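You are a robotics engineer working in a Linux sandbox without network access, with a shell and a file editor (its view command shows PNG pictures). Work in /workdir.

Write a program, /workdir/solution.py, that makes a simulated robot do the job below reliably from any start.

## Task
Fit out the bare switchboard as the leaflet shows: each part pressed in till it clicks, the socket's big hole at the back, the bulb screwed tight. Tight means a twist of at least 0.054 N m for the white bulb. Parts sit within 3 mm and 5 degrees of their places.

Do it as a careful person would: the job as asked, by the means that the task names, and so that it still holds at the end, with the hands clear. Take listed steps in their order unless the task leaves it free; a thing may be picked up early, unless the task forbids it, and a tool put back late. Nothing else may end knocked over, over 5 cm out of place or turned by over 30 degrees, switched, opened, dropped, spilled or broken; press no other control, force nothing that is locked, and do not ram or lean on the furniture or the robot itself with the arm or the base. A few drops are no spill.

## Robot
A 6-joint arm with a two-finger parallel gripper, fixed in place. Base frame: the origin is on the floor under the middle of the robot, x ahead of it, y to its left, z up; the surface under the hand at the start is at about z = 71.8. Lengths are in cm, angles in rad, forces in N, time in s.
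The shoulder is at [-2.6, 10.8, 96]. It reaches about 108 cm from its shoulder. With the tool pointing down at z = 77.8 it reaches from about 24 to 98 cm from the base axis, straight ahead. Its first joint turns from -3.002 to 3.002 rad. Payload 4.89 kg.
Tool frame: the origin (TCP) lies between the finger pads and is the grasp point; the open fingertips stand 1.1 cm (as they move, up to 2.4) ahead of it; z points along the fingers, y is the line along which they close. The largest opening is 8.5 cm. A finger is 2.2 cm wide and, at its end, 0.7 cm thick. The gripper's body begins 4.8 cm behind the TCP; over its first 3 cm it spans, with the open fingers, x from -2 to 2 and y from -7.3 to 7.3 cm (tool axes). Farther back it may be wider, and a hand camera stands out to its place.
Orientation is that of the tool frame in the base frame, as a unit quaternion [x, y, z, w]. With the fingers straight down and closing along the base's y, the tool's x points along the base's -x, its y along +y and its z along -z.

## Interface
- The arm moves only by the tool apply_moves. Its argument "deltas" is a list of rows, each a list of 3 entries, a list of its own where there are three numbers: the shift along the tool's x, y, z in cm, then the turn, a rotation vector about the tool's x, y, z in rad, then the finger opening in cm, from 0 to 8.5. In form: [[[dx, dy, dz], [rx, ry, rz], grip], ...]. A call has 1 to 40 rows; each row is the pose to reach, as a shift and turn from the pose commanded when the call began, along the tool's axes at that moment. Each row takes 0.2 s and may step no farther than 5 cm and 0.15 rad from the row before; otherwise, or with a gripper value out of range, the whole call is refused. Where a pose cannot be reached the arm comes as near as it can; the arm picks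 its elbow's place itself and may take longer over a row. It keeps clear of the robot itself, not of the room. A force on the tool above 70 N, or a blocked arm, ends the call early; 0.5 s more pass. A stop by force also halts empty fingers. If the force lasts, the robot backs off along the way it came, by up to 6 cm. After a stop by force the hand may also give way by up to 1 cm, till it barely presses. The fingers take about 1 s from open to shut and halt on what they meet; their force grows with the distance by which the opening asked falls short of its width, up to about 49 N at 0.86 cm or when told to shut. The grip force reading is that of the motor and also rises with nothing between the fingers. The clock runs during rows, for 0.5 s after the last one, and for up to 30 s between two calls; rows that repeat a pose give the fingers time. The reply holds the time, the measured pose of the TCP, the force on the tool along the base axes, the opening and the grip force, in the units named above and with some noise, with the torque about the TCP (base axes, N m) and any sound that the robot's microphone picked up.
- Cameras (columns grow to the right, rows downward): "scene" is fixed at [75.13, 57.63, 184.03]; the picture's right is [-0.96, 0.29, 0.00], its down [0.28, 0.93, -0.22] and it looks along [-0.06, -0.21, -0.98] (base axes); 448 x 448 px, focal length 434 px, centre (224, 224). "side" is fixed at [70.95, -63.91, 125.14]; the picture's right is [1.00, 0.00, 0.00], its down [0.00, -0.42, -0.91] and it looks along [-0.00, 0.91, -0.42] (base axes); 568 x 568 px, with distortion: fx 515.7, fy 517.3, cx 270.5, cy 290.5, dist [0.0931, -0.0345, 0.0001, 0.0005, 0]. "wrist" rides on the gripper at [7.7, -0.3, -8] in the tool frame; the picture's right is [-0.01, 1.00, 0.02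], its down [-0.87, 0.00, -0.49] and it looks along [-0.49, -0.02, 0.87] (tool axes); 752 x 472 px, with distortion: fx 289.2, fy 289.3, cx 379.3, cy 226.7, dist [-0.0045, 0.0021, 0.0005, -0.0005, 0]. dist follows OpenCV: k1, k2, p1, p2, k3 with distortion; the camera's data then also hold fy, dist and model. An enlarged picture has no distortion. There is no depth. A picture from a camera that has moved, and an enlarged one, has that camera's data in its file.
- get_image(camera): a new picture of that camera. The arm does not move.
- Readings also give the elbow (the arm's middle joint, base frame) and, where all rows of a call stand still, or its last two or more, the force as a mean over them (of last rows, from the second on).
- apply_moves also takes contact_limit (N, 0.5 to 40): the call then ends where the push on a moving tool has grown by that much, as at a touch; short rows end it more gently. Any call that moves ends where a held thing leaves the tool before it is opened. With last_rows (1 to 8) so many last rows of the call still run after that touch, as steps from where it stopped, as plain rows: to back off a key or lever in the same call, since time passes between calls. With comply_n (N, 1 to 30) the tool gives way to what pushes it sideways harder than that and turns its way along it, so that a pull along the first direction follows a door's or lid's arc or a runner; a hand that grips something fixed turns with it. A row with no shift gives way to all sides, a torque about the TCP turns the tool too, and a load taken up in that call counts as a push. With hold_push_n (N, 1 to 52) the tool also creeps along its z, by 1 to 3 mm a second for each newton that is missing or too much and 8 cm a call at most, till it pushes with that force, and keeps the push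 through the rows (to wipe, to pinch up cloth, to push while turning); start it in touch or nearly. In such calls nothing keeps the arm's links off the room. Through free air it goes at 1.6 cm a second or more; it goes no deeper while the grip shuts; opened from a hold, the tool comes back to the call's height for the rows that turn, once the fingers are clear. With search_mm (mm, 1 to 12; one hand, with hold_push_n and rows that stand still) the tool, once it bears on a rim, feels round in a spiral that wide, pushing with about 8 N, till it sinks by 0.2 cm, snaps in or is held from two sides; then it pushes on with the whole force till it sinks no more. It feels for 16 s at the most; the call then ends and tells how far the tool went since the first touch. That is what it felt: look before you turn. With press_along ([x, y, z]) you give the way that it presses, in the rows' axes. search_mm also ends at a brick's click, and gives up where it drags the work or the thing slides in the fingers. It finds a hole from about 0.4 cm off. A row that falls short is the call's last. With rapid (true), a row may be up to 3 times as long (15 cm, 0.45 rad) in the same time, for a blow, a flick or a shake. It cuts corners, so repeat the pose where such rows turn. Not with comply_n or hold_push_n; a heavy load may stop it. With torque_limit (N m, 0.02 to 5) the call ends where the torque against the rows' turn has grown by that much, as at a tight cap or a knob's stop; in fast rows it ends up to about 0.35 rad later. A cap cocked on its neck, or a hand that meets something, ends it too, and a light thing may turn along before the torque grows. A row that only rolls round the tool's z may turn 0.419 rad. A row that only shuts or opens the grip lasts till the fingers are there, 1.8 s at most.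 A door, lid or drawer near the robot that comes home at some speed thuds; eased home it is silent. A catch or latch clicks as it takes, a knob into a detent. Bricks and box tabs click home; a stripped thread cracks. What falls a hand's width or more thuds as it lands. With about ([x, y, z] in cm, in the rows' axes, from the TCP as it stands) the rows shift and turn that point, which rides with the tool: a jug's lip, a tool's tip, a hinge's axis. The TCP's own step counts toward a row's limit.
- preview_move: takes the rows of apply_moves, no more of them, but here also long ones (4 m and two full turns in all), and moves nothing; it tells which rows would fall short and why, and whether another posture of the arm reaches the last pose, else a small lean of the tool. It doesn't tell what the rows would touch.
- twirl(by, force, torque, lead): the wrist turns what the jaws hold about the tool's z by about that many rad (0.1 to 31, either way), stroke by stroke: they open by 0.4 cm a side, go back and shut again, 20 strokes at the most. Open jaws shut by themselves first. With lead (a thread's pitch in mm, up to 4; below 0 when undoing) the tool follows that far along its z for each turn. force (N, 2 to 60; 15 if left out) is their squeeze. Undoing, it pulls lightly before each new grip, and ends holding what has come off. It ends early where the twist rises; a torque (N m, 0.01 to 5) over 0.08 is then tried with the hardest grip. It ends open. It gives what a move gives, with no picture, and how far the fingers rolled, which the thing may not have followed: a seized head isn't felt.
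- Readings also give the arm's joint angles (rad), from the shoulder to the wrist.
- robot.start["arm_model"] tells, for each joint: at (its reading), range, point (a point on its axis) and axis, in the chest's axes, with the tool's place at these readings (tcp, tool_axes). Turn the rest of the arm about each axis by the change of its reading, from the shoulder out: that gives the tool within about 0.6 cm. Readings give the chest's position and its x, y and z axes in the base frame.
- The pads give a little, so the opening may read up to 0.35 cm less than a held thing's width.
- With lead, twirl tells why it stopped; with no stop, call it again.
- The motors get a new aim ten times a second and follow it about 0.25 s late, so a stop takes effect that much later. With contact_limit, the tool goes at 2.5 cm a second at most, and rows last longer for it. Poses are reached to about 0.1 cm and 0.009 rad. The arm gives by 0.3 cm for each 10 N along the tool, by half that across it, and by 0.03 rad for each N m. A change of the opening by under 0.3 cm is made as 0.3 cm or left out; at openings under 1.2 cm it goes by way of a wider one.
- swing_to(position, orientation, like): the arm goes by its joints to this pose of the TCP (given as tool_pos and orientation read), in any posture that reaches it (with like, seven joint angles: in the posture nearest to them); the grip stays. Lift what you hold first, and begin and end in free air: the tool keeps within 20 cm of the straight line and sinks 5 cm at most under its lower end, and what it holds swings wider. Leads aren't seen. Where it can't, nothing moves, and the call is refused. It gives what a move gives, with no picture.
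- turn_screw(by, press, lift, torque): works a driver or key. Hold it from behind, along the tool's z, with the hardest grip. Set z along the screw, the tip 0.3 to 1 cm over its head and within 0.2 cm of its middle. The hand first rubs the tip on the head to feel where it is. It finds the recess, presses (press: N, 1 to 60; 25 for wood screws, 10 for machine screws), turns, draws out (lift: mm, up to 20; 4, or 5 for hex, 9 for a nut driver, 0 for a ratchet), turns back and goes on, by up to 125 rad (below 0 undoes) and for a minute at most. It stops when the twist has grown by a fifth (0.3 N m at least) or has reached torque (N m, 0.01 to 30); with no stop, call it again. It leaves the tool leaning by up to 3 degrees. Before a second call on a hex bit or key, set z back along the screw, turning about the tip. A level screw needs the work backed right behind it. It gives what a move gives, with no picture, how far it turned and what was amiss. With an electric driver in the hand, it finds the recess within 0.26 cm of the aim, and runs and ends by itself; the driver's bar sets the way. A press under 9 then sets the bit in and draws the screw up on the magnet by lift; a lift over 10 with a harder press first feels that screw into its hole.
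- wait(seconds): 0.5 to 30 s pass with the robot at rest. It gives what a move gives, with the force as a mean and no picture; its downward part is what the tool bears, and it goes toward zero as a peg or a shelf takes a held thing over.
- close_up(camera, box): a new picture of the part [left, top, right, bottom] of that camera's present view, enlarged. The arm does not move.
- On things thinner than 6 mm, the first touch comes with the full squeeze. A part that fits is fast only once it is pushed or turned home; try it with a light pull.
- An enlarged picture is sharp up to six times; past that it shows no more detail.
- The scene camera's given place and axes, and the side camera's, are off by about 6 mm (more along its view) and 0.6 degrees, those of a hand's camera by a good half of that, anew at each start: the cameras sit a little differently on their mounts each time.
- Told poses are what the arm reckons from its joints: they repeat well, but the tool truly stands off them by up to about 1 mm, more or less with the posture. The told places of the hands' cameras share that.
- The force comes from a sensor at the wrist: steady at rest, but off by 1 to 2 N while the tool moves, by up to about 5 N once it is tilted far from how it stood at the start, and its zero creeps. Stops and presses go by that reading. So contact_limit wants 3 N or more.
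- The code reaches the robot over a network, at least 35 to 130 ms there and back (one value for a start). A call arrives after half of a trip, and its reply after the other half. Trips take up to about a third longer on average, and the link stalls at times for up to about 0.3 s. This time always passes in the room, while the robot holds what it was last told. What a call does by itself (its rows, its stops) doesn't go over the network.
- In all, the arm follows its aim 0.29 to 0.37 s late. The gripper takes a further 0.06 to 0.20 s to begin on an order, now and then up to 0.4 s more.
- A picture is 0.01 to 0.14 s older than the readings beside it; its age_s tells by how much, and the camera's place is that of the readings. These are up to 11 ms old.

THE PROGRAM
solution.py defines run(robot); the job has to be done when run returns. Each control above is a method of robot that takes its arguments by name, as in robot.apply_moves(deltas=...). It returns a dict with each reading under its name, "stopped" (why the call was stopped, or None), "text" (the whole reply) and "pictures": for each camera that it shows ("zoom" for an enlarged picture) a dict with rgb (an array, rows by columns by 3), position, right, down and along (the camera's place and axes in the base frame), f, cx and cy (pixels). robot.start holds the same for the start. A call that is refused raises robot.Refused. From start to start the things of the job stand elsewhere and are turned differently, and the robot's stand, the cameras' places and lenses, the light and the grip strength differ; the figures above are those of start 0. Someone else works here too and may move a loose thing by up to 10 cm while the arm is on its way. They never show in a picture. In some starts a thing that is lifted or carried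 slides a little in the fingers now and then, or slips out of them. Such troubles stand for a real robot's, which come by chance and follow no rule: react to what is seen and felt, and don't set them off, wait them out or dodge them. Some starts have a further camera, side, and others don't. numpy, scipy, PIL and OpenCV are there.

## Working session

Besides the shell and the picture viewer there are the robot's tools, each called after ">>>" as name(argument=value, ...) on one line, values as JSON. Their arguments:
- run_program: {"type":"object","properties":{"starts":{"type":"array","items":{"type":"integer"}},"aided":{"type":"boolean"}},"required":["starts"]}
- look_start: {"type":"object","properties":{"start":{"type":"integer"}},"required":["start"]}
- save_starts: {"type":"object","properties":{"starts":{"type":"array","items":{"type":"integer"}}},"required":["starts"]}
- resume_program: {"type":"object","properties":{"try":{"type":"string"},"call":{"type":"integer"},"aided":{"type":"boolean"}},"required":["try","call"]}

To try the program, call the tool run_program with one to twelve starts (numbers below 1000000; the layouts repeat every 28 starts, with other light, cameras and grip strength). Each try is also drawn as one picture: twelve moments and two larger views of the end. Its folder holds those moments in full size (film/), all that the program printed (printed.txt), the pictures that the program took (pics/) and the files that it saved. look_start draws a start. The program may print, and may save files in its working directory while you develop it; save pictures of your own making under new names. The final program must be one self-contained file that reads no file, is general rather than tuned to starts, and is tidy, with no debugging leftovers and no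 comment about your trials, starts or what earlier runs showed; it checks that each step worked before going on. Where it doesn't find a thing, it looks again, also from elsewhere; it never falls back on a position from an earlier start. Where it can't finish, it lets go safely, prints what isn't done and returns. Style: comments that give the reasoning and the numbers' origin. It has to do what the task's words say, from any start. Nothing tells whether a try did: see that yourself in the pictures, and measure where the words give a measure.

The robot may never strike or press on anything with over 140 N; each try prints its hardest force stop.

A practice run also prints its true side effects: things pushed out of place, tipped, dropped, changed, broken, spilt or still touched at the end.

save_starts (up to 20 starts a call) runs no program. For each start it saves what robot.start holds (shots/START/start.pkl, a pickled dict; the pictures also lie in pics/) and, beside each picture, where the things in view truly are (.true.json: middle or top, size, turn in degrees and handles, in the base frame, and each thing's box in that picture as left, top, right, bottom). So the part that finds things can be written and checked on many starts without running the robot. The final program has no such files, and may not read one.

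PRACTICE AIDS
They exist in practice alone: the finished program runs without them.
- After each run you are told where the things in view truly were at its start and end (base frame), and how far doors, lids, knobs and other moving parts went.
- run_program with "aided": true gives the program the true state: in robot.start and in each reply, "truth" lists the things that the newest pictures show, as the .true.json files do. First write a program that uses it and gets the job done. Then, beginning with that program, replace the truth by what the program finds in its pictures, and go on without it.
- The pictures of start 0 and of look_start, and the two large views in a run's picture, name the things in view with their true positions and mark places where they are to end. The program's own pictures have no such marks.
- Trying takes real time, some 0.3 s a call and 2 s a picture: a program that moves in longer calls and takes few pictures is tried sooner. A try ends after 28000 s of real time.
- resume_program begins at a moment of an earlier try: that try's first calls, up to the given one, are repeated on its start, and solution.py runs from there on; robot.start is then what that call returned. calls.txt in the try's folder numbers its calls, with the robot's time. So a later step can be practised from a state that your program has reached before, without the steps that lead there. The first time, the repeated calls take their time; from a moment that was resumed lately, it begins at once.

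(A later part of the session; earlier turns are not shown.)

```bash
cd /workdir && cat src/00_head.py src/01_note.py src/10_shape.py src/20_parts.py
```

```text
"""Fit out the switchboard as its leaflet shows.

Lengths are in cm, angles in rad, forces in N. A pose is a 4 x 4 matrix in the base frame.
"""
import collections
import functools
import itertools

import cv2
import numpy as np
from scipy.optimize import least_squares
from scipy.spatial import ConvexHull
from scipy.spatial.transform import Rotation

# ------------------------------------------------------------------ geometry

X, Y, Z = np.eye(3)
DOWN = np.diag([-1.0, 1.0, -1.0])  # fingers down, closing along y, camera toward the robot
norm = np.linalg.norm


def unit(v):
    return v / np.maximum(norm(v, axis=-1, keepdims=True), 1e-9)


def turn(vector):
    return cv2.Rodrigues(np.asarray(vector, float))[0]


def turn_vector(matrix):
    return Rotation.from_matrix(matrix[:3, :3]).as_rotvec()


def turn_onto(a, b):
    """The least turn that takes the unit vector a to b."""
    axis = np.cross(a, b)
    angle = np.arctan2(norm(axis), np.dot(a, b))
    if norm(axis) < 1e-6:
        axis = np.cross(a, Y if abs(a[1]) < 0.9 else X)
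    return turn(unit(axis) * angle)


def pose(rotation=np.eye(3), place=(0, 0, 0)):
    result = np.eye(4)
    result[:3, :3], result[:3, 3] = rotation, place
    return result


def inverse(T):
    return pose(T[:3, :3].T, -T[:3, :3].T @ T[:3, 3])


def apply(T, points):
    return np.asarray(points, float) @ T[:3, :3].T + T[:3, 3]


def shifted(T, by):
    return pose(T[:3, :3], T[:3, 3] + by)


def turned(T, vector, about):
    R = turn(vector)
    return pose(R, about - R @ about) @ T


def heading(v):
    return np.arctan2(v[1], v[0])


def tilt(T):
    return np.arccos(np.clip(T[2, 2], -1, 1))


def levelled(T, z=None):
    return pose(turn(Z * heading(T[:, 0])), (T[0, 3], T[1, 3], T[2, 3] if z is None else z))


def wrap(angle):
    return (angle + np.pi) % (2 * np.pi) - np.pi


def grid(*axes):
    return np.array(list(itertools.product(*axes)), float)


import time  # DEV
np.set_printoptions(precision=3, suppress=True, linewidth=200)  # DEV


def note(*items):  # DEV
    print(*[round(float(i), 3) if isinstance(i, (float, np.floating)) else i for i in items], flush=True)  # DEV


# ------------------------------------------------------------------ shapes

HUES = ("white", "bright", "dark", "orange", "red", "blue", "brass", "steel", "wood")


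def circle(radius, z, x=0.0, y=0.0, n=24):
    a = np.arange(n) * 2 * np.pi / n
    return np.column_stack([x + radius * np.cos(a), y + radius * np.sin(a), np.full(n, z)])


def oblong(width, length, z, x=0.0, y=0.0):
    return np.array([[x + i * width / 2, y + j * length / 2, z] for i, j in ((-1, -1), (1, -1), (1, 1), (-1, 1))])


def box(width, length, z0, z1, x=0.0, y=0.0):
    return np.vstack([oblong(width, length, z, x, y) for z in (z0, z1)])


def rod(radius, z0, z1, x=0.0, y=0.0, n=24):
    return np.vstack([circle(radius, z, x, y, n) for z in (z0, z1)])


def rounded(core, radius):
    """The corners of a solid that is the core grown by a radius."""
    ways = unit(np.array([w for w in grid(*[(-1, 0, 1)] * 3) if w.any()]))
    return (core[:, None] + radius * ways).reshape(-1, 3)


def along_edge(a, b, spacing):
    """An edge cut into pieces (middle, direction, length)."""
    n = max(1, round(norm(b - a) / spacing))
    return [(a + (b - a) * (i + 0.5) / n, unit(b - a), norm(b - a) / n) for i in range(n)]


def along_outline(outline, spacing):
    return [piece for a, b in zip(outline, np.roll(outline, -1, 0)) for piece in along_edge(a, b, spacing)]


class Shape:
    """A thing made of convex solids (colour, corners) and of flat marks on them (colour, outline)."""

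    def __init__(self, solids, marks=(), scale=1.0, spacing=0.3):
        self.colours = [colour for colour, _ in solids]
        self.solids = [corners * scale for _, corners in solids]
        self.marks = [(colour, outline * scale) for colour, outline in marks]
        self.corners = np.vstack(self.solids)
        self.middle = (self.corners.min(0) + self.corners.max(0)) / 2
        self.radius = norm(self.corners - self.middle, axis=1).max()
        planes, edges, patches = [], [], []
        for index, (colour, corners) in enumerate(zip(self.colours, self.solids)):
            hull = ConvexHull(corners)
            normals = hull.equations[:, :3]
            planes.append(np.unique(hull.equations.round(6), axis=0))
            for face, (vertices, neighbours) in enumerate(zip(hull.simplices, hull.neighbors)):
                for k, other in enumerate(neighbours):
                    bend = normals[face] @ normals[other]
                    if other > face and bend < 0.9999:
                        # A bend of under 53 degrees is a facet of something round: it shows only as outline.
                        edges += [(*piece, normals[face], normals[other], bend < 0.6, False, index, colour)
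                                  for piece in along_edge(*corners[np.delete(vertices, k)], spacing)]
            patches += [(point, normal, index, HUES.index(colour)) for point, normal in self._scatter(hull, 2 * spacing)]
        for colour, outline in self.marks:
            normal = unit(np.cross(outline[1] - outline[0], outline[2] - outline[1]))
            edges += [(*piece, normal, np.cross(piece[1], normal), True, True, -1, colour)
                      for piece in along_outline(outline, spacing)]
        self.planes = np.vstack(planes)
        self.first_plane = np.cumsum([0] + [len(p) for p in planes[:-1]])
        (self.point, self.tangent, self.length, self.face_a, self.face_b, self.sharp, self.is_mark, self.owner,
         self.edge_colour) = map(np.array, zip(*edges))
        self.patch, self.patch_normal, self.patch_owner, self.patch_hue = map(np.array, zip(*patches))

    @staticmethod
    def _scatter(hull, spacing):
        """Points spread evenly over a hull's faces (by an additive sequence), with their normals."""
        a, b, c = hull.points[hull.simplices].transpose(1, 0, 2)
        area = np.cumsum(norm(np.cross(b - a, c - a), axis=1)) / 2
        i = np.arange(max(4, int(area[-1] / spacing ** 2))) + 0.5
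        face = np.searchsorted(area, i / len(i) * area[-1])
        u, v = np.sqrt(i * 0.7548777 % 1)[:, None], (i * 0.5698403 % 1)[:, None]
        return zip((1 - u) * a[face] + u * (1 - v) * b[face] + u * v * c[face], hull.equations[face, :3])

    def distance(self, points):
        """How far points (in the shape's frame) lie outside it, at least; below 0 inside."""
        heights = points @ self.planes[:, :3].T + self.planes[:, 3]
        return np.maximum.reduceat(heights, self.first_plane, axis=1).min(1)

    def hides(self, points, eye, owner=None):
        """Whether a solid, other than a point's own, lies between that point and the eye."""
        height = points @ self.planes[:, :3].T + self.planes[:, 3] + 0.004
        rise = (eye - points) @ self.planes[:, :3].T
        cut = -height / np.where(abs(rise) < 1e-9, 1e-9, rise)
        enter = np.maximum.reduceat(np.where(rise < -1e-9, cut, 0), self.first_plane, axis=1)
        leave = np.minimum.reduceat(np.where(rise < -1e-9, 1, cut), self.first_plane, axis=1)
        crossed = np.minimum(leave, 1) > np.maximum(enter, 0)
        if owner is not None:
            crossed &= owner[:, None] != np.arange(len(self.solids))
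        return crossed.any(1)

    def edges_seen(self, eye):
        """The edge pieces that show from the eye, and for each whether it bounds its solid or mark."""
        sight = eye - self.point
        a, b = (sight * self.face_a).sum(1) > 0, (sight * self.face_b).sum(1) > 0
        index = np.flatnonzero(np.where(self.is_mark, a, (a != b) | (a & self.sharp)))
        index = index[~self.hides(self.point[index], eye, self.owner[index])]
        return index, ((a != b) | self.is_mark)[index]

    def patches_seen(self, eye):
        index = np.flatnonzero((unit(eye - self.patch) * self.patch_normal).sum(1) > 0.3)
        return index[~self.hides(self.patch[index], eye, self.patch_owner[index])]


# ------------------------------------------------------------------ the parts
# All sizes were measured by fitting these models to close pictures. They hold for a board 26 cm long;
# the whole kit comes larger or smaller by one factor, which is measured on the board at the start.
# A part's frame has its origin in the middle of its foot and z up. The board's frame has its origin in
# the middle of its top, x to the right and y to the back, as in the leaflet's view from above.


def switch_solids(width, rocker_colour):
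    return [("dark", box(width - 0.43, 4.17, 0, 1.4)), ("white", box(width, 4.6, 1.4, 2.2)),
            (rocker_colour, rounded(box(width - 1.32, 2.68, 2.2, 2.71), 0.15))]


def adaptor_body():
    corners = [(side * x, y) for side in (1, -1) for x, y in ((0.55, 1.39), (1.11, -1.09))]
    return np.vstack([rod(r, z0, z1, x, y, 16) for x, y in corners for r, z0, z1 in ((0.71, 1.53, 3.46), (0.61, 1.41, 3.58))])


def bulb_glass():
    rings = [circle(2.26 * np.cos(a), 4.99 + 2.26 * np.sin(a), n=16) for a in np.radians(range(-20, 90, 20))]
    return np.vstack([circle(1.2, 1.78, n=16)] + rings)


PINS = ((0, 1.28, 0.36), (0.95, -0.94, 0.26), (-0.95, -0.94, 0.26))  # x, y, radius; the big one is at the back


def grip(axis, width, z0, z1, length=0.0, y=0.0):
    """Two faces to grip: the closing axis (None: any way across a round part), their distance, middle and size."""
    return axis, width, np.array([0, y, (z0 + z1) / 2]), np.array([length, z1 - z0])


# folds: in how many turns about z the part looks the same (0: round). depth: how far it sinks into its seat.
# press: (closing axis, opening, z) at which the fingertips bear evenly on its top, clear of rockers and shafts.
# blob: the colours that give it away. rests: its axes that usually point up. twins: turns that hardly show.
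KINDS = {
    "bulb holder": dict(
        solids=[("dark", rod(1.9, 0, 1.4)), ("white", rod(2.51, 1.4, 2.2)), ("brass", rod(1.56, 2.5, 4.1))],
        marks=[("bore", circle(1.12, 4.1))],
        grips=[grip(None, 3.1, 2.5, 4.1), grip(None, 5.0, 1.4, 2.2)],
        folds=0, depth=1.4, press=(None, 1.9, 4.1), blob=["bright"], rests=[Z]),
    "socket": dict(
        solids=[("dark", box(4.57, 4.57, 0, 1.4)), ("white", box(5, 5, 1.4, 3))],
        marks=[("hole", circle(r + 0.02, 3, x, y, 12)) for x, y, r in PINS],
        grips=[grip(X, 5.0, 1.4, 3.0, 5.0), grip(Y, 5.0, 1.4, 3.0, 5.0)],
        folds=1, depth=1.4, press=(None, 0, 3.0), blob=["bright"], rests=[Z], twins=(90, 180, 270)),
    "fuse base": dict(
        solids=[("white", box(2.58, 4.78, 0, 1.4)), ("white", box(3, 5.2, 1.4, 2.6))],
        marks=[("hole", oblong(1.05, 0.35, 2.6, 0, y)) for y in (1.4, -1.4)],
        grips=[grip(X, 3.0, 1.4, 2.6, 5.2), grip(Y, 5.2, 1.4, 2.6, 3.0)],
        folds=2, depth=1.4, press=(None, 0, 2.6), blob=["bright"], rests=[Z]),
    "pilot lamp": dict(
        solids=[("dark", np.vstack([circle(0.7, 0), rod(0.8, 0.1, 1.4)])),
                ("orange", np.vstack([rod(1.05, 1.4, 2.5), circle(0.7, 2.9)]))], marks=[],
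        grips=[grip(None, 2.1, 1.4, 2.5), grip(Z, 2.9, 0.95, 1.95, 1.0)],
        folds=0, depth=1.4, press=(None, 0, 2.9), blob=["orange"], rests=[Z, X, -Z]),
    "white switch": dict(
        solids=switch_solids(2.6, "white"), marks=[],
        grips=[grip(X, 2.6, 1.4, 2.2, 4.6), grip(Y, 4.6, 1.4, 2.2, 2.6)],
        folds=2, depth=1.4, press=(Y, 3.3, 2.2), blob=["bright"], rests=[Z]),
    "regulator": dict(
        solids=[("dark", box(4.17, 4.17, 0, 1.4)), ("white", box(4.6, 4.6, 1.4, 2.35)),
                ("steel", np.vstack([rod(0.3, 2.35, 3.2, n=12), circle(0.2, 3.35, n=12)]))],
        marks=[("hole", circle(0.1, 2.37, x, y, 8)) for x, y, _ in circle(1.86, 0, n=8)],
        grips=[grip(X, 4.6, 1.4, 2.35, 4.6), grip(Y, 4.6, 1.4, 2.35, 4.6)],
        folds=4, depth=1.4, press=(None, 1.4, 2.35), blob=["bright"], rests=[Z]),
    "red switch": dict(
        solids=switch_solids(3.0, "red"), marks=[],
        grips=[grip(X, 3.0, 1.4, 2.2, 4.6), grip(Y, 4.6, 1.4, 2.2, 3.0)],
        folds=2, depth=1.4, press=(Y, 3.3, 2.2), blob=["red", "bright"], rests=[Z]),
    "fuse carrier": dict(
        solids=[("white", box(2.39, 4.79, 1, 1.75)), ("white", rounded(box(0.87, 3.5, 1.75, 2.94), 0.25))]
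        + [("brass", box(0.97, 0.28, 0, 1, 0, y)) for y in (1.4, -1.4)], marks=[],
        grips=[grip(X, 1.4, 1.75, 3.0, 3.5), grip(Y, 4.8, 1.0, 1.75, 2.4), grip(Y, 4.0, 1.75, 3.0, 0.9)],
        folds=2, depth=1.0, press=(None, 0, 3.2), blob=["bright"], rests=[Z, X - 0.36 * Z]),
    "knob": dict(
        solids=[("dark", np.vstack([rod(1.4, 0, 1.03), circle(1.32, 1.75), circle(1.2, 1.9)]))],
        marks=[("hole", circle(0.33, 0, n=12)[::-1])],
        grips=[grip(None, 2.78, 0.0, 1.5)],
        folds=0, depth=0.95, press=(None, 0, 1.9), blob=["dark"], rests=[Z, -Z]),
    "adaptor": dict(
        solids=[("blue", adaptor_body())] + [("brass", rod(r, 0, 1.41, x, y, 12)) for x, y, r in PINS], marks=[],
        grips=[grip(Y, 3.9, 1.5, 3.45, 1.1, 0.15), grip(X, 3.64, 1.5, 3.45, 0, -1.09)],
        folds=1, depth=1.4, press=(None, 0, 3.58), blob=["blue"], rests=[Z, X, -X, Y], twins=(80, 120, 180, 240, 280)),
    "bulb": dict(
        solids=[("steel", np.vstack([circle(0.88, 0), rod(1.09, 0.2, 1.78)])), ("white", bulb_glass())], marks=[],
        grips=[grip(None, 4.45, 4.95, 5.05)],
        folds=0, depth=1.6, press=None, blob=["bright"], rests=[Z, X + 0.25 * Z]),
}
TUMBLED = {0: [X, -Z], 1: [X, -X, Y, -Y, -Z], 2: [X, Y, -Z], 4: [X, -Z]}  # other rests, by the number of folds
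SURE, LIKELY = 0.74, 0.57  # likeness of a part that is beyond doubt, and the least that counts

# The leaflet's steps 2 to 7 in their order: the part, and where its foot ends in the board's frame.
STEPS = [("bulb holder", (-8.5, 3.4, -1.4)), ("socket", (8.5, 3.4, -1.4)),
         ("fuse base", (-2, 3.4, -1.4)), ("pilot lamp", (2.6, 3.4, -1.4)),
         ("white switch", (-10, -4, -1.4)), ("white switch", (-5.2, -4, -1.4)),
         ("regulator", (1.5, -4, -1.4)), ("red switch", (8.5, -4, -1.4)),
         ("fuse carrier", (-2, 3.4, 0.2)), ("knob", (1.5, -4, 1.0)),
         ("adaptor", (8.5, 3.4, 0.2)), ("bulb", (-8.5, 3.4, 1.1))]
GOES_ON = {"fuse carrier": "fuse base", "knob": "regulator", "adaptor": "socket", "bulb": "bulb holder"}

ROUGH_TABLE = 71.8  # as the task tells it, good to about 1 cm; only the first search starts from it
SIZES = (0.94, 1.0, 1.06)  # the kit's sizes that this search tries
BOARD_HEIGHT = 4.0
BOARD_SOLIDS = [("wood", box(26, 16, -3.6, 0))]  # it stands on feet
BOARD_HOLES = [circle(1.93, 0, -8.5, 3.4), oblong(4.64, 4.64, 0, 8.5, 3.4), oblong(2.64, 4.84, 0, -2, 3.4),
               circle(0.82, 0, 2.6, 3.4), oblong(2.24, 4.24, 0, -10, -4), oblong(2.24, 4.24, 0, -5.2, -4),
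               oblong(4.24, 4.24, 0, 1.5, -4), oblong(2.64, 4.24, 0, 8.5, -4)]
BOARD_MARKS = [("hole", hole) for hole in BOARD_HOLES] + [
    ("screw", circle(0.317, 0, x, y, 8)) for x, y, _ in oblong(24.4, 14.4, 0)]

# The wooden tray that the parts come on, with a raised rack along its back; its origin is on the table.
TRAY_TOP = 0.85
TRAY_SOLIDS = [("wood", box(31, 22, 0, TRAY_TOP)), ("wood", box(22, 7, TRAY_TOP, 1.75, 3.7, 7))]
RACK_HOLES = np.array([[x, 7, 0] for x in (-4.3, 3.8, 11.4)])
TRAY_OUTLINES = [oblong(31, 22, 0), oblong(22, 7, 0, 3.7, 7)]

# The leaflet is a card that leans back over a foot plate; its origin is the middle of its lower edge.
LEAFLET_CARD = np.array([[x, y + back, z] for x in (-20, 20) for y, z in ((0, 0), (12.8, 27.2)) for back in (0, 0.15)])
LEAFLET_BULK = np.vstack([LEAFLET_CARD * [1.02, 1, 1.01] - 0.4 * Y, oblong(40, 13, 0, 0, 6.5), oblong(26, 18.4, 0, 0, 9.2)])
LEAFLET_FOOT = box(40, 18.4, 0, 0.3, 0, 9.2)

# ------------------------------------------------------------------ the hand's shape

PAD_WIDTH, PAD_THICKNESS, PAD_LENGTH = 2.2, 0.75, 3.75
WIDE_OPEN = 8.5


def tip_reach(opening):
    """How far the fingertips stand ahead of the TCP: each pad swings on a link 5.75 cm long."""
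    return np.sqrt(5.75 ** 2 - (opening / 2 - 0.57) ** 2) - 3.32


def hand_boxes(opening):
    """Boxes (low corner, high corner) round the hand in the tool frame, read off side views of it.
    The first four are the fingers."""
    y, tip = opening / 2, tip_reach(opening)
    paired = [(1.1, y, y + PAD_THICKNESS, tip - PAD_LENGTH, tip), (0.75, y + 0.7, y + 1.4, tip - 4.3, tip - 0.55),
              (1.45, y + 0.1, y + 1.8, tip - 5.3, tip - 3.7), (1.95, y, y + 3.4, -6, tip - 4.3),
              (1.95, 0, 7.3, -10, -4.8), (1.3, y + 1.5, min(7.5, y + 4.8), -5, tip - 5.5)]
    boxes = [[(-x, *ends[:1], z0), (x, *ends[1:], z1)] for x, y0, y1, z0, z1 in paired for ends in ((y0, y1), (-y1, -y0))]
    return np.array(boxes + [[(-3.9, -3.9, -29), (3.9, 3.9, -10)], [(-5.5, -1.5, -12.2), (-3, 1.5, -8.1)],
                             [(3, -2.1, -12.8), (10.2, 2.1, -7.4)]])


@functools.lru_cache(None)
def hand_points(opening):
    """Points all over the fingers, and points all over the rest of the hand."""
    def skin(low, high, spacing):
        points = grid(*[np.linspace(a, b, int((b - a) / spacing) + 2) for a, b in zip(low, high)])
        return points[((points == low) | (points == high)).any(1)]
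    boxes = hand_boxes(opening)
    return np.vstack([skin(*b, 0.4) for b in boxes[:4]]), np.vstack([skin(*b, 1.3) for b in boxes[4:]])
```

```bash
cd /workdir && cat src/30_vision.py src/32_find.py src/34_spot.py
```

```text
# ------------------------------------------------------------------ pictures and fitting


def camera_pose(picture):
    axes = np.column_stack([picture["right"], picture["down"], picture["along"]])
    return pose(Rotation.from_matrix(axes).as_matrix(), picture["position"])


class View:
    """A picture without distortion, with its camera and with a mask of what the hand covers."""

    def __init__(self, picture, mount=np.eye(4)):
        self.rgb, self.f = np.ascontiguousarray(picture["rgb"]), picture["f"]
        self.centre = np.array([picture["cx"], picture["cy"]]) - 0.5  # pixel i spans i to i + 1
        if "dist" in picture:
            lens = np.array([[self.f, 0, self.centre[0]], [0, picture["fy"], self.centre[1]], [0, 0, 1]])
            ideal = lens.copy()
            ideal[1, 1] = self.f
            self.rgb = cv2.undistort(self.rgb, lens, np.array(picture["dist"], float), None, ideal)
        self.size = np.array(self.rgb.shape[1::-1])
        self.told = camera_pose(picture)
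        self.pose = self.told @ mount
        self.free = np.ones(self.rgb.shape[:2], np.uint8)
        self._tones, self._lines = {}, {}

    @property
    def eye(self):
        return self.pose[:3, 3]

    def project(self, points):
        local = (points - self.eye) @ self.pose[:3, :3]
        return self.centre + self.f * local[..., :2] / np.maximum(local[..., 2:], 0.5)

    def rays(self, pixels):
        flat = (np.asarray(pixels, float) - self.centre) / self.f
        return unit(np.concatenate([flat, np.ones_like(flat[..., :1])], -1)) @ self.pose[:3, :3].T

    def on_level(self, pixels, z):
        rays = self.rays(pixels)
        return self.eye + rays * (z - self.eye[2]) / rays[..., 2:]

    def density(self, point):
        """Pixels to the cm at a point."""
        return self.f / max(3.0, (point - self.eye) @ self.pose[:3, 2])

    def cover(self, corners):
        outline = cv2.convexHull(np.clip(self.project(corners), -9000, 9000).astype(np.int32))
        cv2.fillConvexPoly(self.free, outline, 0)

    def at(self, image, pixels):
        column, row = ((pixels[..., i] + 0.5).astype(np.int32).clip(0, self.size[i] - 1) for i in (0, 1))
        return image.reshape(-1, *image.shape[2:]).take(row * self.size[0] + column, axis=0)

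    def shows(self, pixels):
        return (pixels > 2).all(-1) & (pixels < self.size - 3).all(-1) & (self.at(self.free, pixels) > 0)

    def tone(self, blur=1):
        """The square root of the colours, so that edges in the dark count about as much as bright ones."""
        if blur not in self._tones:
            self._tones[blur] = cv2.GaussianBlur(np.sqrt(self.rgb.astype(np.float32) + 8), (0, 0), blur)
        return self._tones[blur]

    def colours(self):
        """For each pixel, which of the HUES it may be. The grey of the counter tells the camera's colour cast."""
        rgb = cv2.blur(self.rgb, (3, 3)).astype(np.float32) + 1
        grey = np.vstack([rgb[(rgb.min(2) > 0.65 * rgb.max(2)) & (rgb.max(2) < 245) & (rgb.min(2) > 40)], np.ones((99, 3))])
        rgb /= np.median(grey / grey.mean(1, keepdims=True), 0).astype(np.float32)
        r, g, b = np.moveaxis(rgb, -1, 0)
        low, high = rgb.min(2), rgb.max(2)
        white = min(255, max(np.percentile(low, 99), 2.6 * np.median(low)))  # the counter has a third of its brightness
        pale, warm = low > 0.62 * high, (b < 0.65 * r) & (g > 0.55 * r)
        self.dev = rgb  # DEV
        return np.dstack([pale & (low > 0.42 * white), pale & (low > 0.64 * white), (high < 0.5 * white) & (high - low < 24),
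                          (b < 0.5 * r) & (g < 0.72 * r) & (g - b > 0.13 * r) & (r - g > 52),
                          (g < 0.55 * r) & (g - b < 0.2 * r) & (r > 100), (b > 1.35 * r) & (b - r > 18),
                          warm, low > 0.5 * high, warm])

    def lines(self, spread):
        spread = round(1.25 ** round(np.log(max(spread, 1)) / np.log(1.25)), 2)
        if spread not in self._lines:
            self._lines[spread] = line_map(self.tone(), cv2.erode(self.free, np.ones((5, 5))), spread)
        return self._lines[spread]


def line_map(tone, valid, spread):
    """The edges of a picture, smeared by spread pixels, as (cos, sin) of twice their direction.
    Its product with that of a model's edge is about 1 on a like edge, and averages to 0 in clutter."""
    dx, dy = cv2.Sobel(tone, -1, 1, 0) / 4, cv2.Sobel(tone, -1, 0, 1) / 4
    xx, yy, xy = (dx * dx).sum(2), (dy * dy).sum(2), (dx * dy).sum(2)
    thin = cv2.Canny((dx * 1000).astype(np.int16), (dy * 1000).astype(np.int16), 60, 100, L2gradient=True) > 0
    lines = np.dstack([yy - xx, -2 * xy]) * (thin * valid / (xx + yy + 0.3 ** 2))[..., None]
    lines = cv2.GaussianBlur(lines.astype(np.float32), (0, 0), spread) * np.float32(2.5 * spread)
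    return lines / np.maximum(1, norm(lines, axis=2, keepdims=True))


def doubled(direction):
    x, y = np.moveaxis(unit(direction), -1, 0)
    return np.stack([x * x - y * y, 2 * x * y], -1).astype(np.float32)


class Edges:
    """Where a picture shows the edges of a shape, sought within reach (cm) of where a pose puts them."""

    def __init__(self, shape, T, view, reach, others=()):
        index, bounds = shape.edges_seen(apply(inverse(T), view.eye))
        points = apply(T, shape.point[index])
        keep = view.shows(view.project(points)) & ~hidden(points, view.eye, others)
        index, bounds, points = index[keep], bounds[keep], points[keep]
        self.local, self.length, self.colour = shape.point[index], shape.length[index], shape.edge_colour[index]
        self.bounds, self.is_mark, self.view = bounds, shape.is_mark[index], view
        self.plane, self.strength, self.miss = np.zeros((0, 3)), np.zeros(0), np.zeros(0)
        if not len(index):
            return
        pixels = view.project(points)
        along = view.project(points + 0.01 * shape.tangent[index] @ T[:3, :3].T) - pixels
        density = view.f / np.maximum((points - view.eye) @ view.pose[:3, 2], 3)
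        self.length = self.length * np.minimum(1, norm(along, axis=1) / (0.01 * density))  # as foreshortened
        along = unit(along)
        outward = view.project(points + 0.01 * (shape.face_a + shape.face_b)[index] @ T[:3, :3].T) - pixels
        outward[self.is_mark] = (view.project(points + 0.01 * shape.face_b[index] @ T[:3, :3].T) - pixels)[self.is_mark]
        across = along[:, ::-1] * [1, -1]
        across *= np.where((across * outward).sum(1) < 0, -1, 1)[:, None]

        span = np.maximum(2.5, reach * density)
        blur = 1 if np.median(span) < 18 else 2 if np.median(span) < 36 else 4
        steps = np.linspace(-1, 1, 25)
        line = (pixels[:, None] + across[:, None] * (span[:, None] * steps)[..., None])

        def tone(offset):
            where = (line + blur * offset[:, None]).astype(np.float32)
            return cv2.remap(view.tone(blur), where[..., 0], where[..., 1], cv2.INTER_LINEAR,
                             borderMode=cv2.BORDER_REPLICATE)

        change = tone(across) - tone(-across)
        contrast = np.maximum(0, norm(change, axis=2) - 0.7 * norm(tone(along) - tone(-along), axis=2))
        # White plastic is brighter than what lies round it; dark plastic and holes are darker.
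        expected = np.isin(self.colour, ("dark", "hole")).astype(int) - (self.colour == "white")
        likely = np.where((expected * bounds)[:, None] * change.sum(2) < 0, 0.25, 1) * contrast
        peak = np.zeros_like(contrast)
        peak[:, 1:-1] = (contrast[:, 1:-1] > contrast[:, :-2]) & (contrast[:, 1:-1] >= contrast[:, 2:])
        best = np.clip((peak * np.sqrt(likely) * np.exp(-steps ** 2)).argmax(1), 1, len(steps) - 2)
        rows = np.arange(len(best))
        a, b, c = (contrast[rows, best + k] for k in (-1, 0, 1))
        offset = span * (steps[best] + (steps[1] - steps[0]) * np.clip((a - c) / np.minimum(2 * (a - 2 * b + c), -1e-9), -0.5, 0.5))
        found = pixels + across * offset[:, None]
        # Each edge piece found has to lie in a plane through the eye; its normal is kept in the camera's axes.
        self.plane = unit(np.cross(view.rays(found), view.rays(found + along))) @ view.pose[:3, :3]
        self.strength = np.clip(((peak * likely)[rows, best] - 0.08) / 0.35, 0, 1)  # grain alone gives about 0.1
        self.miss = offset / density

    def support(self, tolerance):
        """For each edge piece, from 0 to 1, how plainly the picture shows it just there."""
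        return self.strength * np.exp(-0.5 * (self.miss / tolerance) ** 2)

    def errors(self, T, camera=None, scale=1.0):
        camera = self.view.pose if camera is None else camera
        return (apply(inverse(camera) @ T, self.local * scale) * self.plane).sum(1)


def hidden(points, eye, others):
    """Which points are behind one of the others, given as (shape, pose)."""
    result = np.zeros(len(points), bool)
    for shape, T in others:
        near = np.flatnonzero(norm(np.cross(unit(points - eye), apply(T, shape.middle) - eye), axis=1) < shape.radius)
        if len(near):
            result[near] |= shape.hides(apply(inverse(T), points[near]), apply(inverse(T), eye))
    return result


def fit_pose(shape, T, views, reaches, others=(), slack=(0.5, 0.5, 0.5, 2, 2, 2), axes=np.eye(3)):
    """Move a shape till its edges lie on those in the views, seeking them within ever less reach.
    slack tells how far the pose given may be wrong: three turns and three shifts, in the axes given."""
    first = T
    frame = np.kron(np.eye(2), axes)
    prior = frame @ np.diag(1 / np.square(slack)) @ frame.T
    for reach in reaches:
        seen = [Edges(shape, T, view, reach, others) for view in views]
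        planes = np.vstack([e.plane @ e.view.pose[:3, :3].T for e in seen])
        local = np.vstack([e.local for e in seen]) - shape.middle
        trust = np.concatenate([e.strength * e.length for e in seen])
        for spread in (reach / 2, reach / 4, reach / 5):
            error = np.concatenate([e.errors(T) for e in seen])
            weight = trust / (spread ** 2 + error ** 2)
            slope = np.hstack([np.cross(local @ T[:3, :3].T, planes), planes])
            middle = apply(T, shape.middle)
            strayed = np.r_[turn_vector(T[:3, :3] @ first[:3, :3].T), middle - apply(first, shape.middle)]
            step = -np.linalg.solve(slope.T * weight @ slope + prior, slope.T @ (weight * error) + prior @ strayed)
            T = shifted(turned(T, step[:3], middle), step[3:])
    return T


def edge_share(shape, T, views, tolerance, others=(), least=1.0):
    """The share of a shape's edges that the views bear out, counted on at least so many cm of them."""
    seen = [Edges(shape, T, view, 2.5 * tolerance, others) for view in views]
    return sum(e.support(tolerance) @ e.length for e in seen) / max(least, sum(e.length.sum() for e in seen))


# ------------------------------------------------------------------ finding the large things

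LEVEL = (0.003, 0.003, 0.2, 2, 2, 0.1)  # slack for a thing that stands flat on the table
UPRIGHT = (0.0001, 0.0001, 0.3, 2, 2, 2)  # and for one that stands straight at any height


def find_outlines(view, outlines, middle, radius, scales, yaws, cell=0.35):
    """The likeliest (pose, scale) of a wooden thing's outlines, level at the height of middle and within radius
    of it. The picture is redrawn as if seen from straight above, where each turn and size is one correlation."""
    half = int((norm(outlines[0][:, :2], axis=1).max() + 1.5) * max(scales) / cell) + 2
    steps = np.arange(-int(radius / cell) - half, int(radius / cell) + half + 1) * cell
    ground = np.dstack([*np.meshgrid(steps, steps), np.zeros((len(steps),) * 2)]) + middle
    pixels = view.project(ground).astype(np.float32)
    blur = 1 if view.density(middle) * cell < 3 else 2
    above = cv2.remap(view.tone(blur), pixels[..., 0], pixels[..., 1], cv2.INTER_LINEAR, borderMode=cv2.BORDER_REPLICATE)
    shown = cv2.erode(view.shows(pixels).astype(np.uint8), None)
    warmth = above[..., 0] / above[..., 2]  # wood is redder than the grey counter, whatever the colour cast
    wood = np.clip((warmth - np.percentile(warmth, 30)) / 0.12, 0, 1) * shown
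    features = np.dstack([line_map(above, shown, 1.1), wood]).astype(np.float32)
    points, ways, _ = map(np.array, zip(*[piece for outline in outlines for piece in along_outline(outline, cell)]))
    rim, rim_ways, _ = map(np.array, zip(*along_outline(outlines[0], cell)))
    found = []
    for scale, yaw in itertools.product(scales, yaws):
        R = turn(Z * yaw)
        pattern = np.zeros((2 * half + 1, 2 * half + 1, 3), np.float32)
        for places, channels, values in ((points, slice(2), doubled(ways @ R[:2].T)),
                                         (rim + 1.2 * np.cross(Z, rim_ways), 2, 1), (rim - 1.2 * np.cross(Z, rim_ways), 2, -0.5)):
            column, row = np.rint(places @ R[:2].T * scale / cell).astype(int).T + half
            np.add.at(pattern, (row, column, channels), values)
        _, score, _, (column, row) = cv2.minMaxLoc(cv2.matchTemplate(features, pattern, cv2.TM_CCORR))
        found.append((score, pose(R, ground[row + half, column + half]), scale))
    return [item[1:] for item in sorted(found, key=lambda item: -item[0])[:8]]


@functools.lru_cache(None)
def board_shape(scale):
    return Shape(BOARD_SOLIDS, BOARD_MARKS, scale, 0.5)


def fit_board(view, T, scale, fitted, reaches):
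    """The board's (share of edges seen, pose) near a guess; fitted are the Parts on it, posed in its frame."""
    pixel, shape = 1 / view.density(T[:3, 3]), board_shape(scale)
    for reach in reaches:
        others = [(part.shape, T @ part.pose) for part in fitted]
        T = fit_pose(shape, T, [view], [max(reach, 1.5 * pixel)], others, slack=(0.004, 0.004, 0.2, 2, 2, 2))
    return edge_share(shape, T, [view], max(0.08, 0.6 * pixel), others, least=25), T


def find_board(view, middle, radius, scales, fitted=()):
    """The board's (share of edges seen, pose, scale). Once its holes are filled, only the parts tell its back."""
    fits, outlines = [], [oblong(26, 16, 0)] + BOARD_HOLES[len(fitted):]
    for guess, scale in find_outlines(view, outlines, middle, radius, scales, np.radians(range(0, 360, 4))):
        for half_turn in (0, np.pi):
            share, T = fit_board(view, guess @ pose(turn(Z * half_turn)), scale, fitted, (1, 0.6, 0.4, 0.15))
            fits.append((share + sum(part.at(T @ part.pose).likeness([view]) for part in fitted[:2]), share, T, scale))
    return max(fits, key=lambda item: item[0])[1:]


def find_tray(view, middle, radius, scale):
    """The tray's (share of edges seen, pose); middle lies on the table."""
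    shape, fits = Shape(TRAY_SOLIDS, (), scale, 0.7), []
    for T, _ in find_outlines(view, TRAY_OUTLINES, middle + Z, radius, [scale], np.radians(range(0, 360, 3))):
        for half_turn in (0, np.pi):
            guess = shifted(T, -Z) @ pose(turn(Z * half_turn))
            guess = fit_pose(shape, guess, [view], (1, 0.6, 0.4, 0.3), slack=LEVEL)
            fits.append((edge_share(shape, guess, [view], 0.15, least=150), guess))
    return max(fits, key=lambda item: item[0])


def find_leaflet(views, middle, radius):
    """The leaflet's (share of edges seen, pose, scale), facing the robot; middle lies on the table."""
    places = grid(*[np.arange(-radius, radius, 1.4)] * 2, [0]) + middle
    corners = LEAFLET_CARD[[0, 2, 6, 4]]
    points, ways, _ = map(np.array, zip(*along_outline(corners, 4)))
    inner = points + 0.12 * (corners.mean(0) - points)
    papers = [cv2.blur(((v.rgb.min(2) > 0.7 * v.rgb.max(2)) & (v.rgb.max(2) > 1.2 * np.median(v.rgb))).astype(np.float32), (7, 7))
              for v in views]
    found = []
    for scale, yaw in itertools.product((0.93, 0.97, 1.02, 1.06), heading(middle) - np.pi / 2 + np.radians(np.arange(-60, 70, 5))):
        R, score = turn(Z * yaw), 0
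        for view, paper in zip(views, papers):
            rim = places[:, None] + scale * points @ R.T
            pixels = view.project(rim)
            lines = view.at(view.lines(0.7 * view.density(middle)), pixels)
            agree = (lines * doubled(view.project(rim + ways @ R.T) - pixels)).sum(2)
            pale = view.at(paper, view.project(places[:, None] + scale * inner @ R.T))
            score = score + ((agree + 0.5 * pale - 0.3) * view.shows(pixels)).mean(1)
        found.append((score.max(), pose(R, places[score.argmax()]), scale))
    fits = []
    for (_, T, rough), change in itertools.product(sorted(found, key=lambda item: -item[0])[:4], np.linspace(-0.04, 0.04, 5)):
        scale = rough + change
        card = Shape([("white", LEAFLET_CARD)], (), scale, 1.0)
        T = fit_pose(card, T, views, (2.5, 1.5, 0.8, 0.5), slack=LEVEL)
        fits.append((edge_share(card, T, views, 0.25, least=100), T, scale))
    return max(fits, key=lambda item: item[0])


# ------------------------------------------------------------------ telling the parts


@functools.lru_cache(None)
def part_shape(name, scale, spacing=0.3):
    return Shape(KINDS[name]["solids"], KINDS[name]["marks"], scale, spacing)


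class Part:
    def __init__(self, name, scale, T, score=0.0):
        self.name, self.scale, self.pose, self.score = name, scale, T, score
        self.kind, self.shape = KINDS[name], part_shape(name, scale)

    @property
    def middle(self):
        return apply(self.pose, self.shape.middle)

    def at(self, T):
        return Part(self.name, self.scale, T, self.score)

    def distance(self, points):
        return self.shape.distance(apply(inverse(self.pose), np.atleast_2d(points)))

    def likeness(self, views, others=()):
        """From 0 to 1, how well the views show the part just so, by its outlines and by its colours."""
        shape, edges, colours = self.shape, np.zeros(2), np.zeros(2)
        for view in views:
            tolerance = max(0.07, 1.4 / view.density(self.middle))
            seen = Edges(shape, self.pose, view, 2.5 * tolerance, others)
            # Edges within one colour, and those of dark plastic in its own shadow, often don't show.
            weight = seen.length * np.where(seen.bounds, 1, 0.2) * np.where(seen.colour == "dark", 0.4, 1)
            edges += seen.support(tolerance) @ weight, weight.sum()
            index = shape.patches_seen(apply(inverse(self.pose), view.eye))
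            points = apply(self.pose, shape.patch[index])
            pixels = view.project(points)
            shown = view.shows(pixels) & ~hidden(points, view.eye, others)
            near = pixels[:, None] + circle(2, 0, n=4)[:, :2]  # colours mix at borders
            right = view.at(view.colours, near).any(1)[np.arange(len(index)), shape.patch_hue[index]]
            colours += (right & shown).sum(), shown.sum()
        self.dev = (edges[0] / max(edges[1], 1e-6), colours[0] / max(colours[1], 1))  # DEV
        return edges[0] / max(edges[1], 1.2 * shape.radius * len(views)) * min(1, 1.04 * colours[0] / max(colours[1], 1)) ** 1.5

    def refit(self, views, reaches, others=(), **options):
        part = self.at(fit_pose(self.shape, self.pose, views, reaches, others, **options))
        part.score = part.likeness(views, others)
        return part


def ranked(parts):
    return sorted(parts, key=lambda part: -part.score)


def obstacles(parts):
    return [(part.shape, part.pose) for part in parts]


class Spotter:
    """Finds the parts in a pair of views. support is the Ground that they may lie on, sockets are the places
    where they may stand sunk into it, and others are the (shape, pose) of what may hide them."""

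    # Colour, size in cm and least strength of the blobs; a red switch is to be told before its white rim.
    BLOBS = (("red", 0.8, 0.2), ("orange", 0.7, 0.15), ("blue", 1, 0.3), ("bright", 1.1, 0.22), ("dark", 0.9, 0.14))

    def __init__(self, views, support, sockets, others, scale):
        self.views, self.support, self.sockets, self.others, self.scale = views, support, sockets, others, scale

    def shows(self, point, margin):
        return all(view.shows(view.project(point + circle(margin, 0, n=8))).all() for view in self.views)

    def blobs(self, middle, radius, cell=0.25):
        """(colour, place) of each blob of a part's size that both views show within radius of middle."""
        steps = np.arange(-radius - 3, radius + 3, cell)
        places = np.dstack([*np.meshgrid(steps, steps), np.zeros((len(steps),) * 2)]) + middle
        places[..., 2] = self.support.level(places) + 1.8

        def smooth(layers, spread):
            return cv2.GaussianBlur(np.mean(layers, 0, dtype=np.float32), (0, 0), spread / cell)

        hues = np.array([view.at(view.colours, view.project(places)) for view in self.views])
        shade = [-2 * np.log(view.at(view.tone(), view.project(places)).max(2)) for view in self.views]
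        shade = np.maximum(shade, min(np.percentile(shade, 25), -np.log(90)))  # white parts count as no brighter than wood
        for colour, spread, least in self.BLOBS:
            if colour == "dark":  # the knob is only a little darker than the counter round it
                strength = smooth(shade, spread) - smooth(shade, 2.5)
            else:
                strength = smooth(hues[..., HUES.index(colour)], spread)
            peaks = (strength == cv2.dilate(strength, np.ones((11, 11)))) & (strength > least)
            for place in places[peaks][np.argsort(-strength[peaks])]:
                if norm((place - middle)[:2]) < radius and self.shows(place, 1.8):
                    yield colour, place

    def possible(self, part):
        """1 for a part that rests on its support; less if it floats or is sunk into it."""
        corners = apply(part.pose, part.shape.corners)
        levels = self.support.level(corners[:, None] + circle(0.35, 0, n=4))
        plugged = tilt(part.pose) < 0.3 and norm((self.sockets - part.pose[:3, 3])[:, :2], axis=1).min() < 0.8
        sunk = (levels.min(1) - corners[:, 2]).max() - plugged * part.kind["depth"] * self.scale
        return np.interp(sunk, (0.3, 0.7), (1, 0.6)) * np.interp((corners[:, 2] - levels.max(1)).min(), (0.3, 0.8), (1, 0.85))

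    def refine(self, guesses, reaches=(0.5, 0.35, 0.25, 0.15, 0.1)):
        parts = [guess.refit(self.views, reaches, self.others) for guess in ranked(guesses)[:8]]
        for part in parts[:]:
            if 0.005 < tilt(part.pose) < 0.3 and part.score > 0.45:  # most parts stand quite straight
                straight = turned(part.pose, turn_vector(turn_onto(part.pose[:3, 2], Z)), part.middle)
                parts.append(part.at(straight).refit(self.views, (0.25, 0.15, 0.1), self.others, slack=UPRIGHT))
        for part in parts:
            part.score *= self.possible(part) * (1 if tilt(part.pose) < 0.005 else 0.95)
        return parts

    def place(self, name, turns, middle, reach=1.8):
        """The two likeliest of these orientations, each at its best place near middle and on any level there."""
        shape = part_shape(name, self.scale, 0.55)
        levels = list(np.unique(self.support.level(middle + grid((-2, 0, 2), (-2, 0, 2), [0])).round(1)))[:4]
        if norm((self.sockets - middle)[:, :2], axis=1).min() < 3:
            levels.append(levels[-1] - KINDS[name]["depth"] * self.scale)
        shifts = grid(*[np.arange(-reach, reach + 0.01, 0.3)] * 2, np.subtract(levels, levels[0]))
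        found = []
        for R in turns:
            T = pose(R, np.r_[(middle - R @ shape.middle)[:2], levels[0] - (shape.corners @ R[2]).min()])
            score = np.mean([self.rough_likeness(shape, T, shifts, view) for view in self.views], 0)
            found.append(Part(name, self.scale, shifted(T, shifts[score.argmax()]), score.max()))
        return ranked(found)[:2]

    @staticmethod
    def rough_likeness(shape, T, shifts, view):
        eye, centre = apply(inverse(T), view.eye), apply(T, shape.middle)
        moved = (view.project(centre + shifts) - view.project(centre))[:, None]
        index, bounds = shape.edges_seen(eye)
        index = index[bounds]
        pixels = view.project(apply(T, shape.point[index]))
        ways = view.project(apply(T, shape.point[index] + shape.tangent[index] * shape.length[index, None])) - pixels
        weight = norm(ways, axis=1) / max(1, norm(ways, axis=1).sum())
        lines = view.at(view.lines(0.17 * view.density(centre)), pixels + moved)
        index = shape.patches_seen(eye)
        hues = view.at(view.colours, view.project(apply(T, shape.patch[index])) + moved)
        return (lines.reshape(len(shifts), -1) @ (doubled(ways) * weight[:, None]).ravel()
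                + 0.7 * hues[:, np.arange(len(index)), shape.patch_hue[index]].sum(1) / max(1, len(index)))

    def lying(self, name, up, middle):
        folds = KINDS[name]["folds"] if abs(up[2]) == 1 else 1
        yaws = np.arange(0, 2 * np.pi / folds - 0.01, np.radians(12)) if folds else [0]
        return self.place(name, [turn(Z * yaw) @ turn_onto(unit(up), Z) for yaw in yaws], middle)

    def identify(self, names, middle):
        """The part that best explains a blob. The usual ways of lying are tried first, then leaning and tumbled ones."""
        fits = ranked(self.refine([guess for name in names for up in KINDS[name]["rests"] for guess in self.lying(name, up, middle)]))
        if fits[0].score < SURE:
            leans = [turn(lean * way) for lean in (0.25, 0.5) for way in circle(1, 0, n=8)]
            fits = ranked(fits + self.refine([guess for fit in fits[:4] for guess in self.place(
                fit.name, [R @ fit.pose[:3, :3] for R in leans], fit.middle, 0.9)]))
        if fits[0].score < SURE:
            fits = ranked(fits + self.refine([guess for name in names for up in TUMBLED[KINDS[name]["folds"]]
                                              for guess in self.lying(name, up, middle)]))
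        best = fits[0]
        twins = [best.at(best.pose @ pose(turn(Z * angle))) for angle in np.radians(best.kind.get("twins", ()))]
        return ranked([best] + self.refine(twins))[0]

    def parts(self, names, middle, radius, expected, known=(), lost=None):
        """The parts of these names within radius of middle, and the places of bright things that are none.
        Expected parts are only checked, known ones left alone.
        A lost part may show any of its sides, so it is sought in blobs of all colours."""
        found = [part for guess in expected for part in ranked(self.refine([guess], (0.3, 0.15, 0.1)))[:1] if part.score > SURE]
        self.others, strange = self.others + obstacles(found), []
        for colour, place in self.blobs(middle, radius):
            likely = [name for name in names if colour in KINDS[name]["blob"] or name == lost]
            if any(part.distance(place + np.outer((-1, 0, 1, 3), Z)).min() < 0.3 for part in [*found, *known]):
                continue
            part = self.identify(likely, place) if likely else None
            if part and part.score > LIKELY and not any(other.distance(part.middle) < 0 for other in found):
                found.append(part)
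                self.others += obstacles([part])
            elif colour != "dark":
                strange.append(place)
        return found, [place for place in strange if all(part.distance(place) > 1 for part in [*found, *known])]
```

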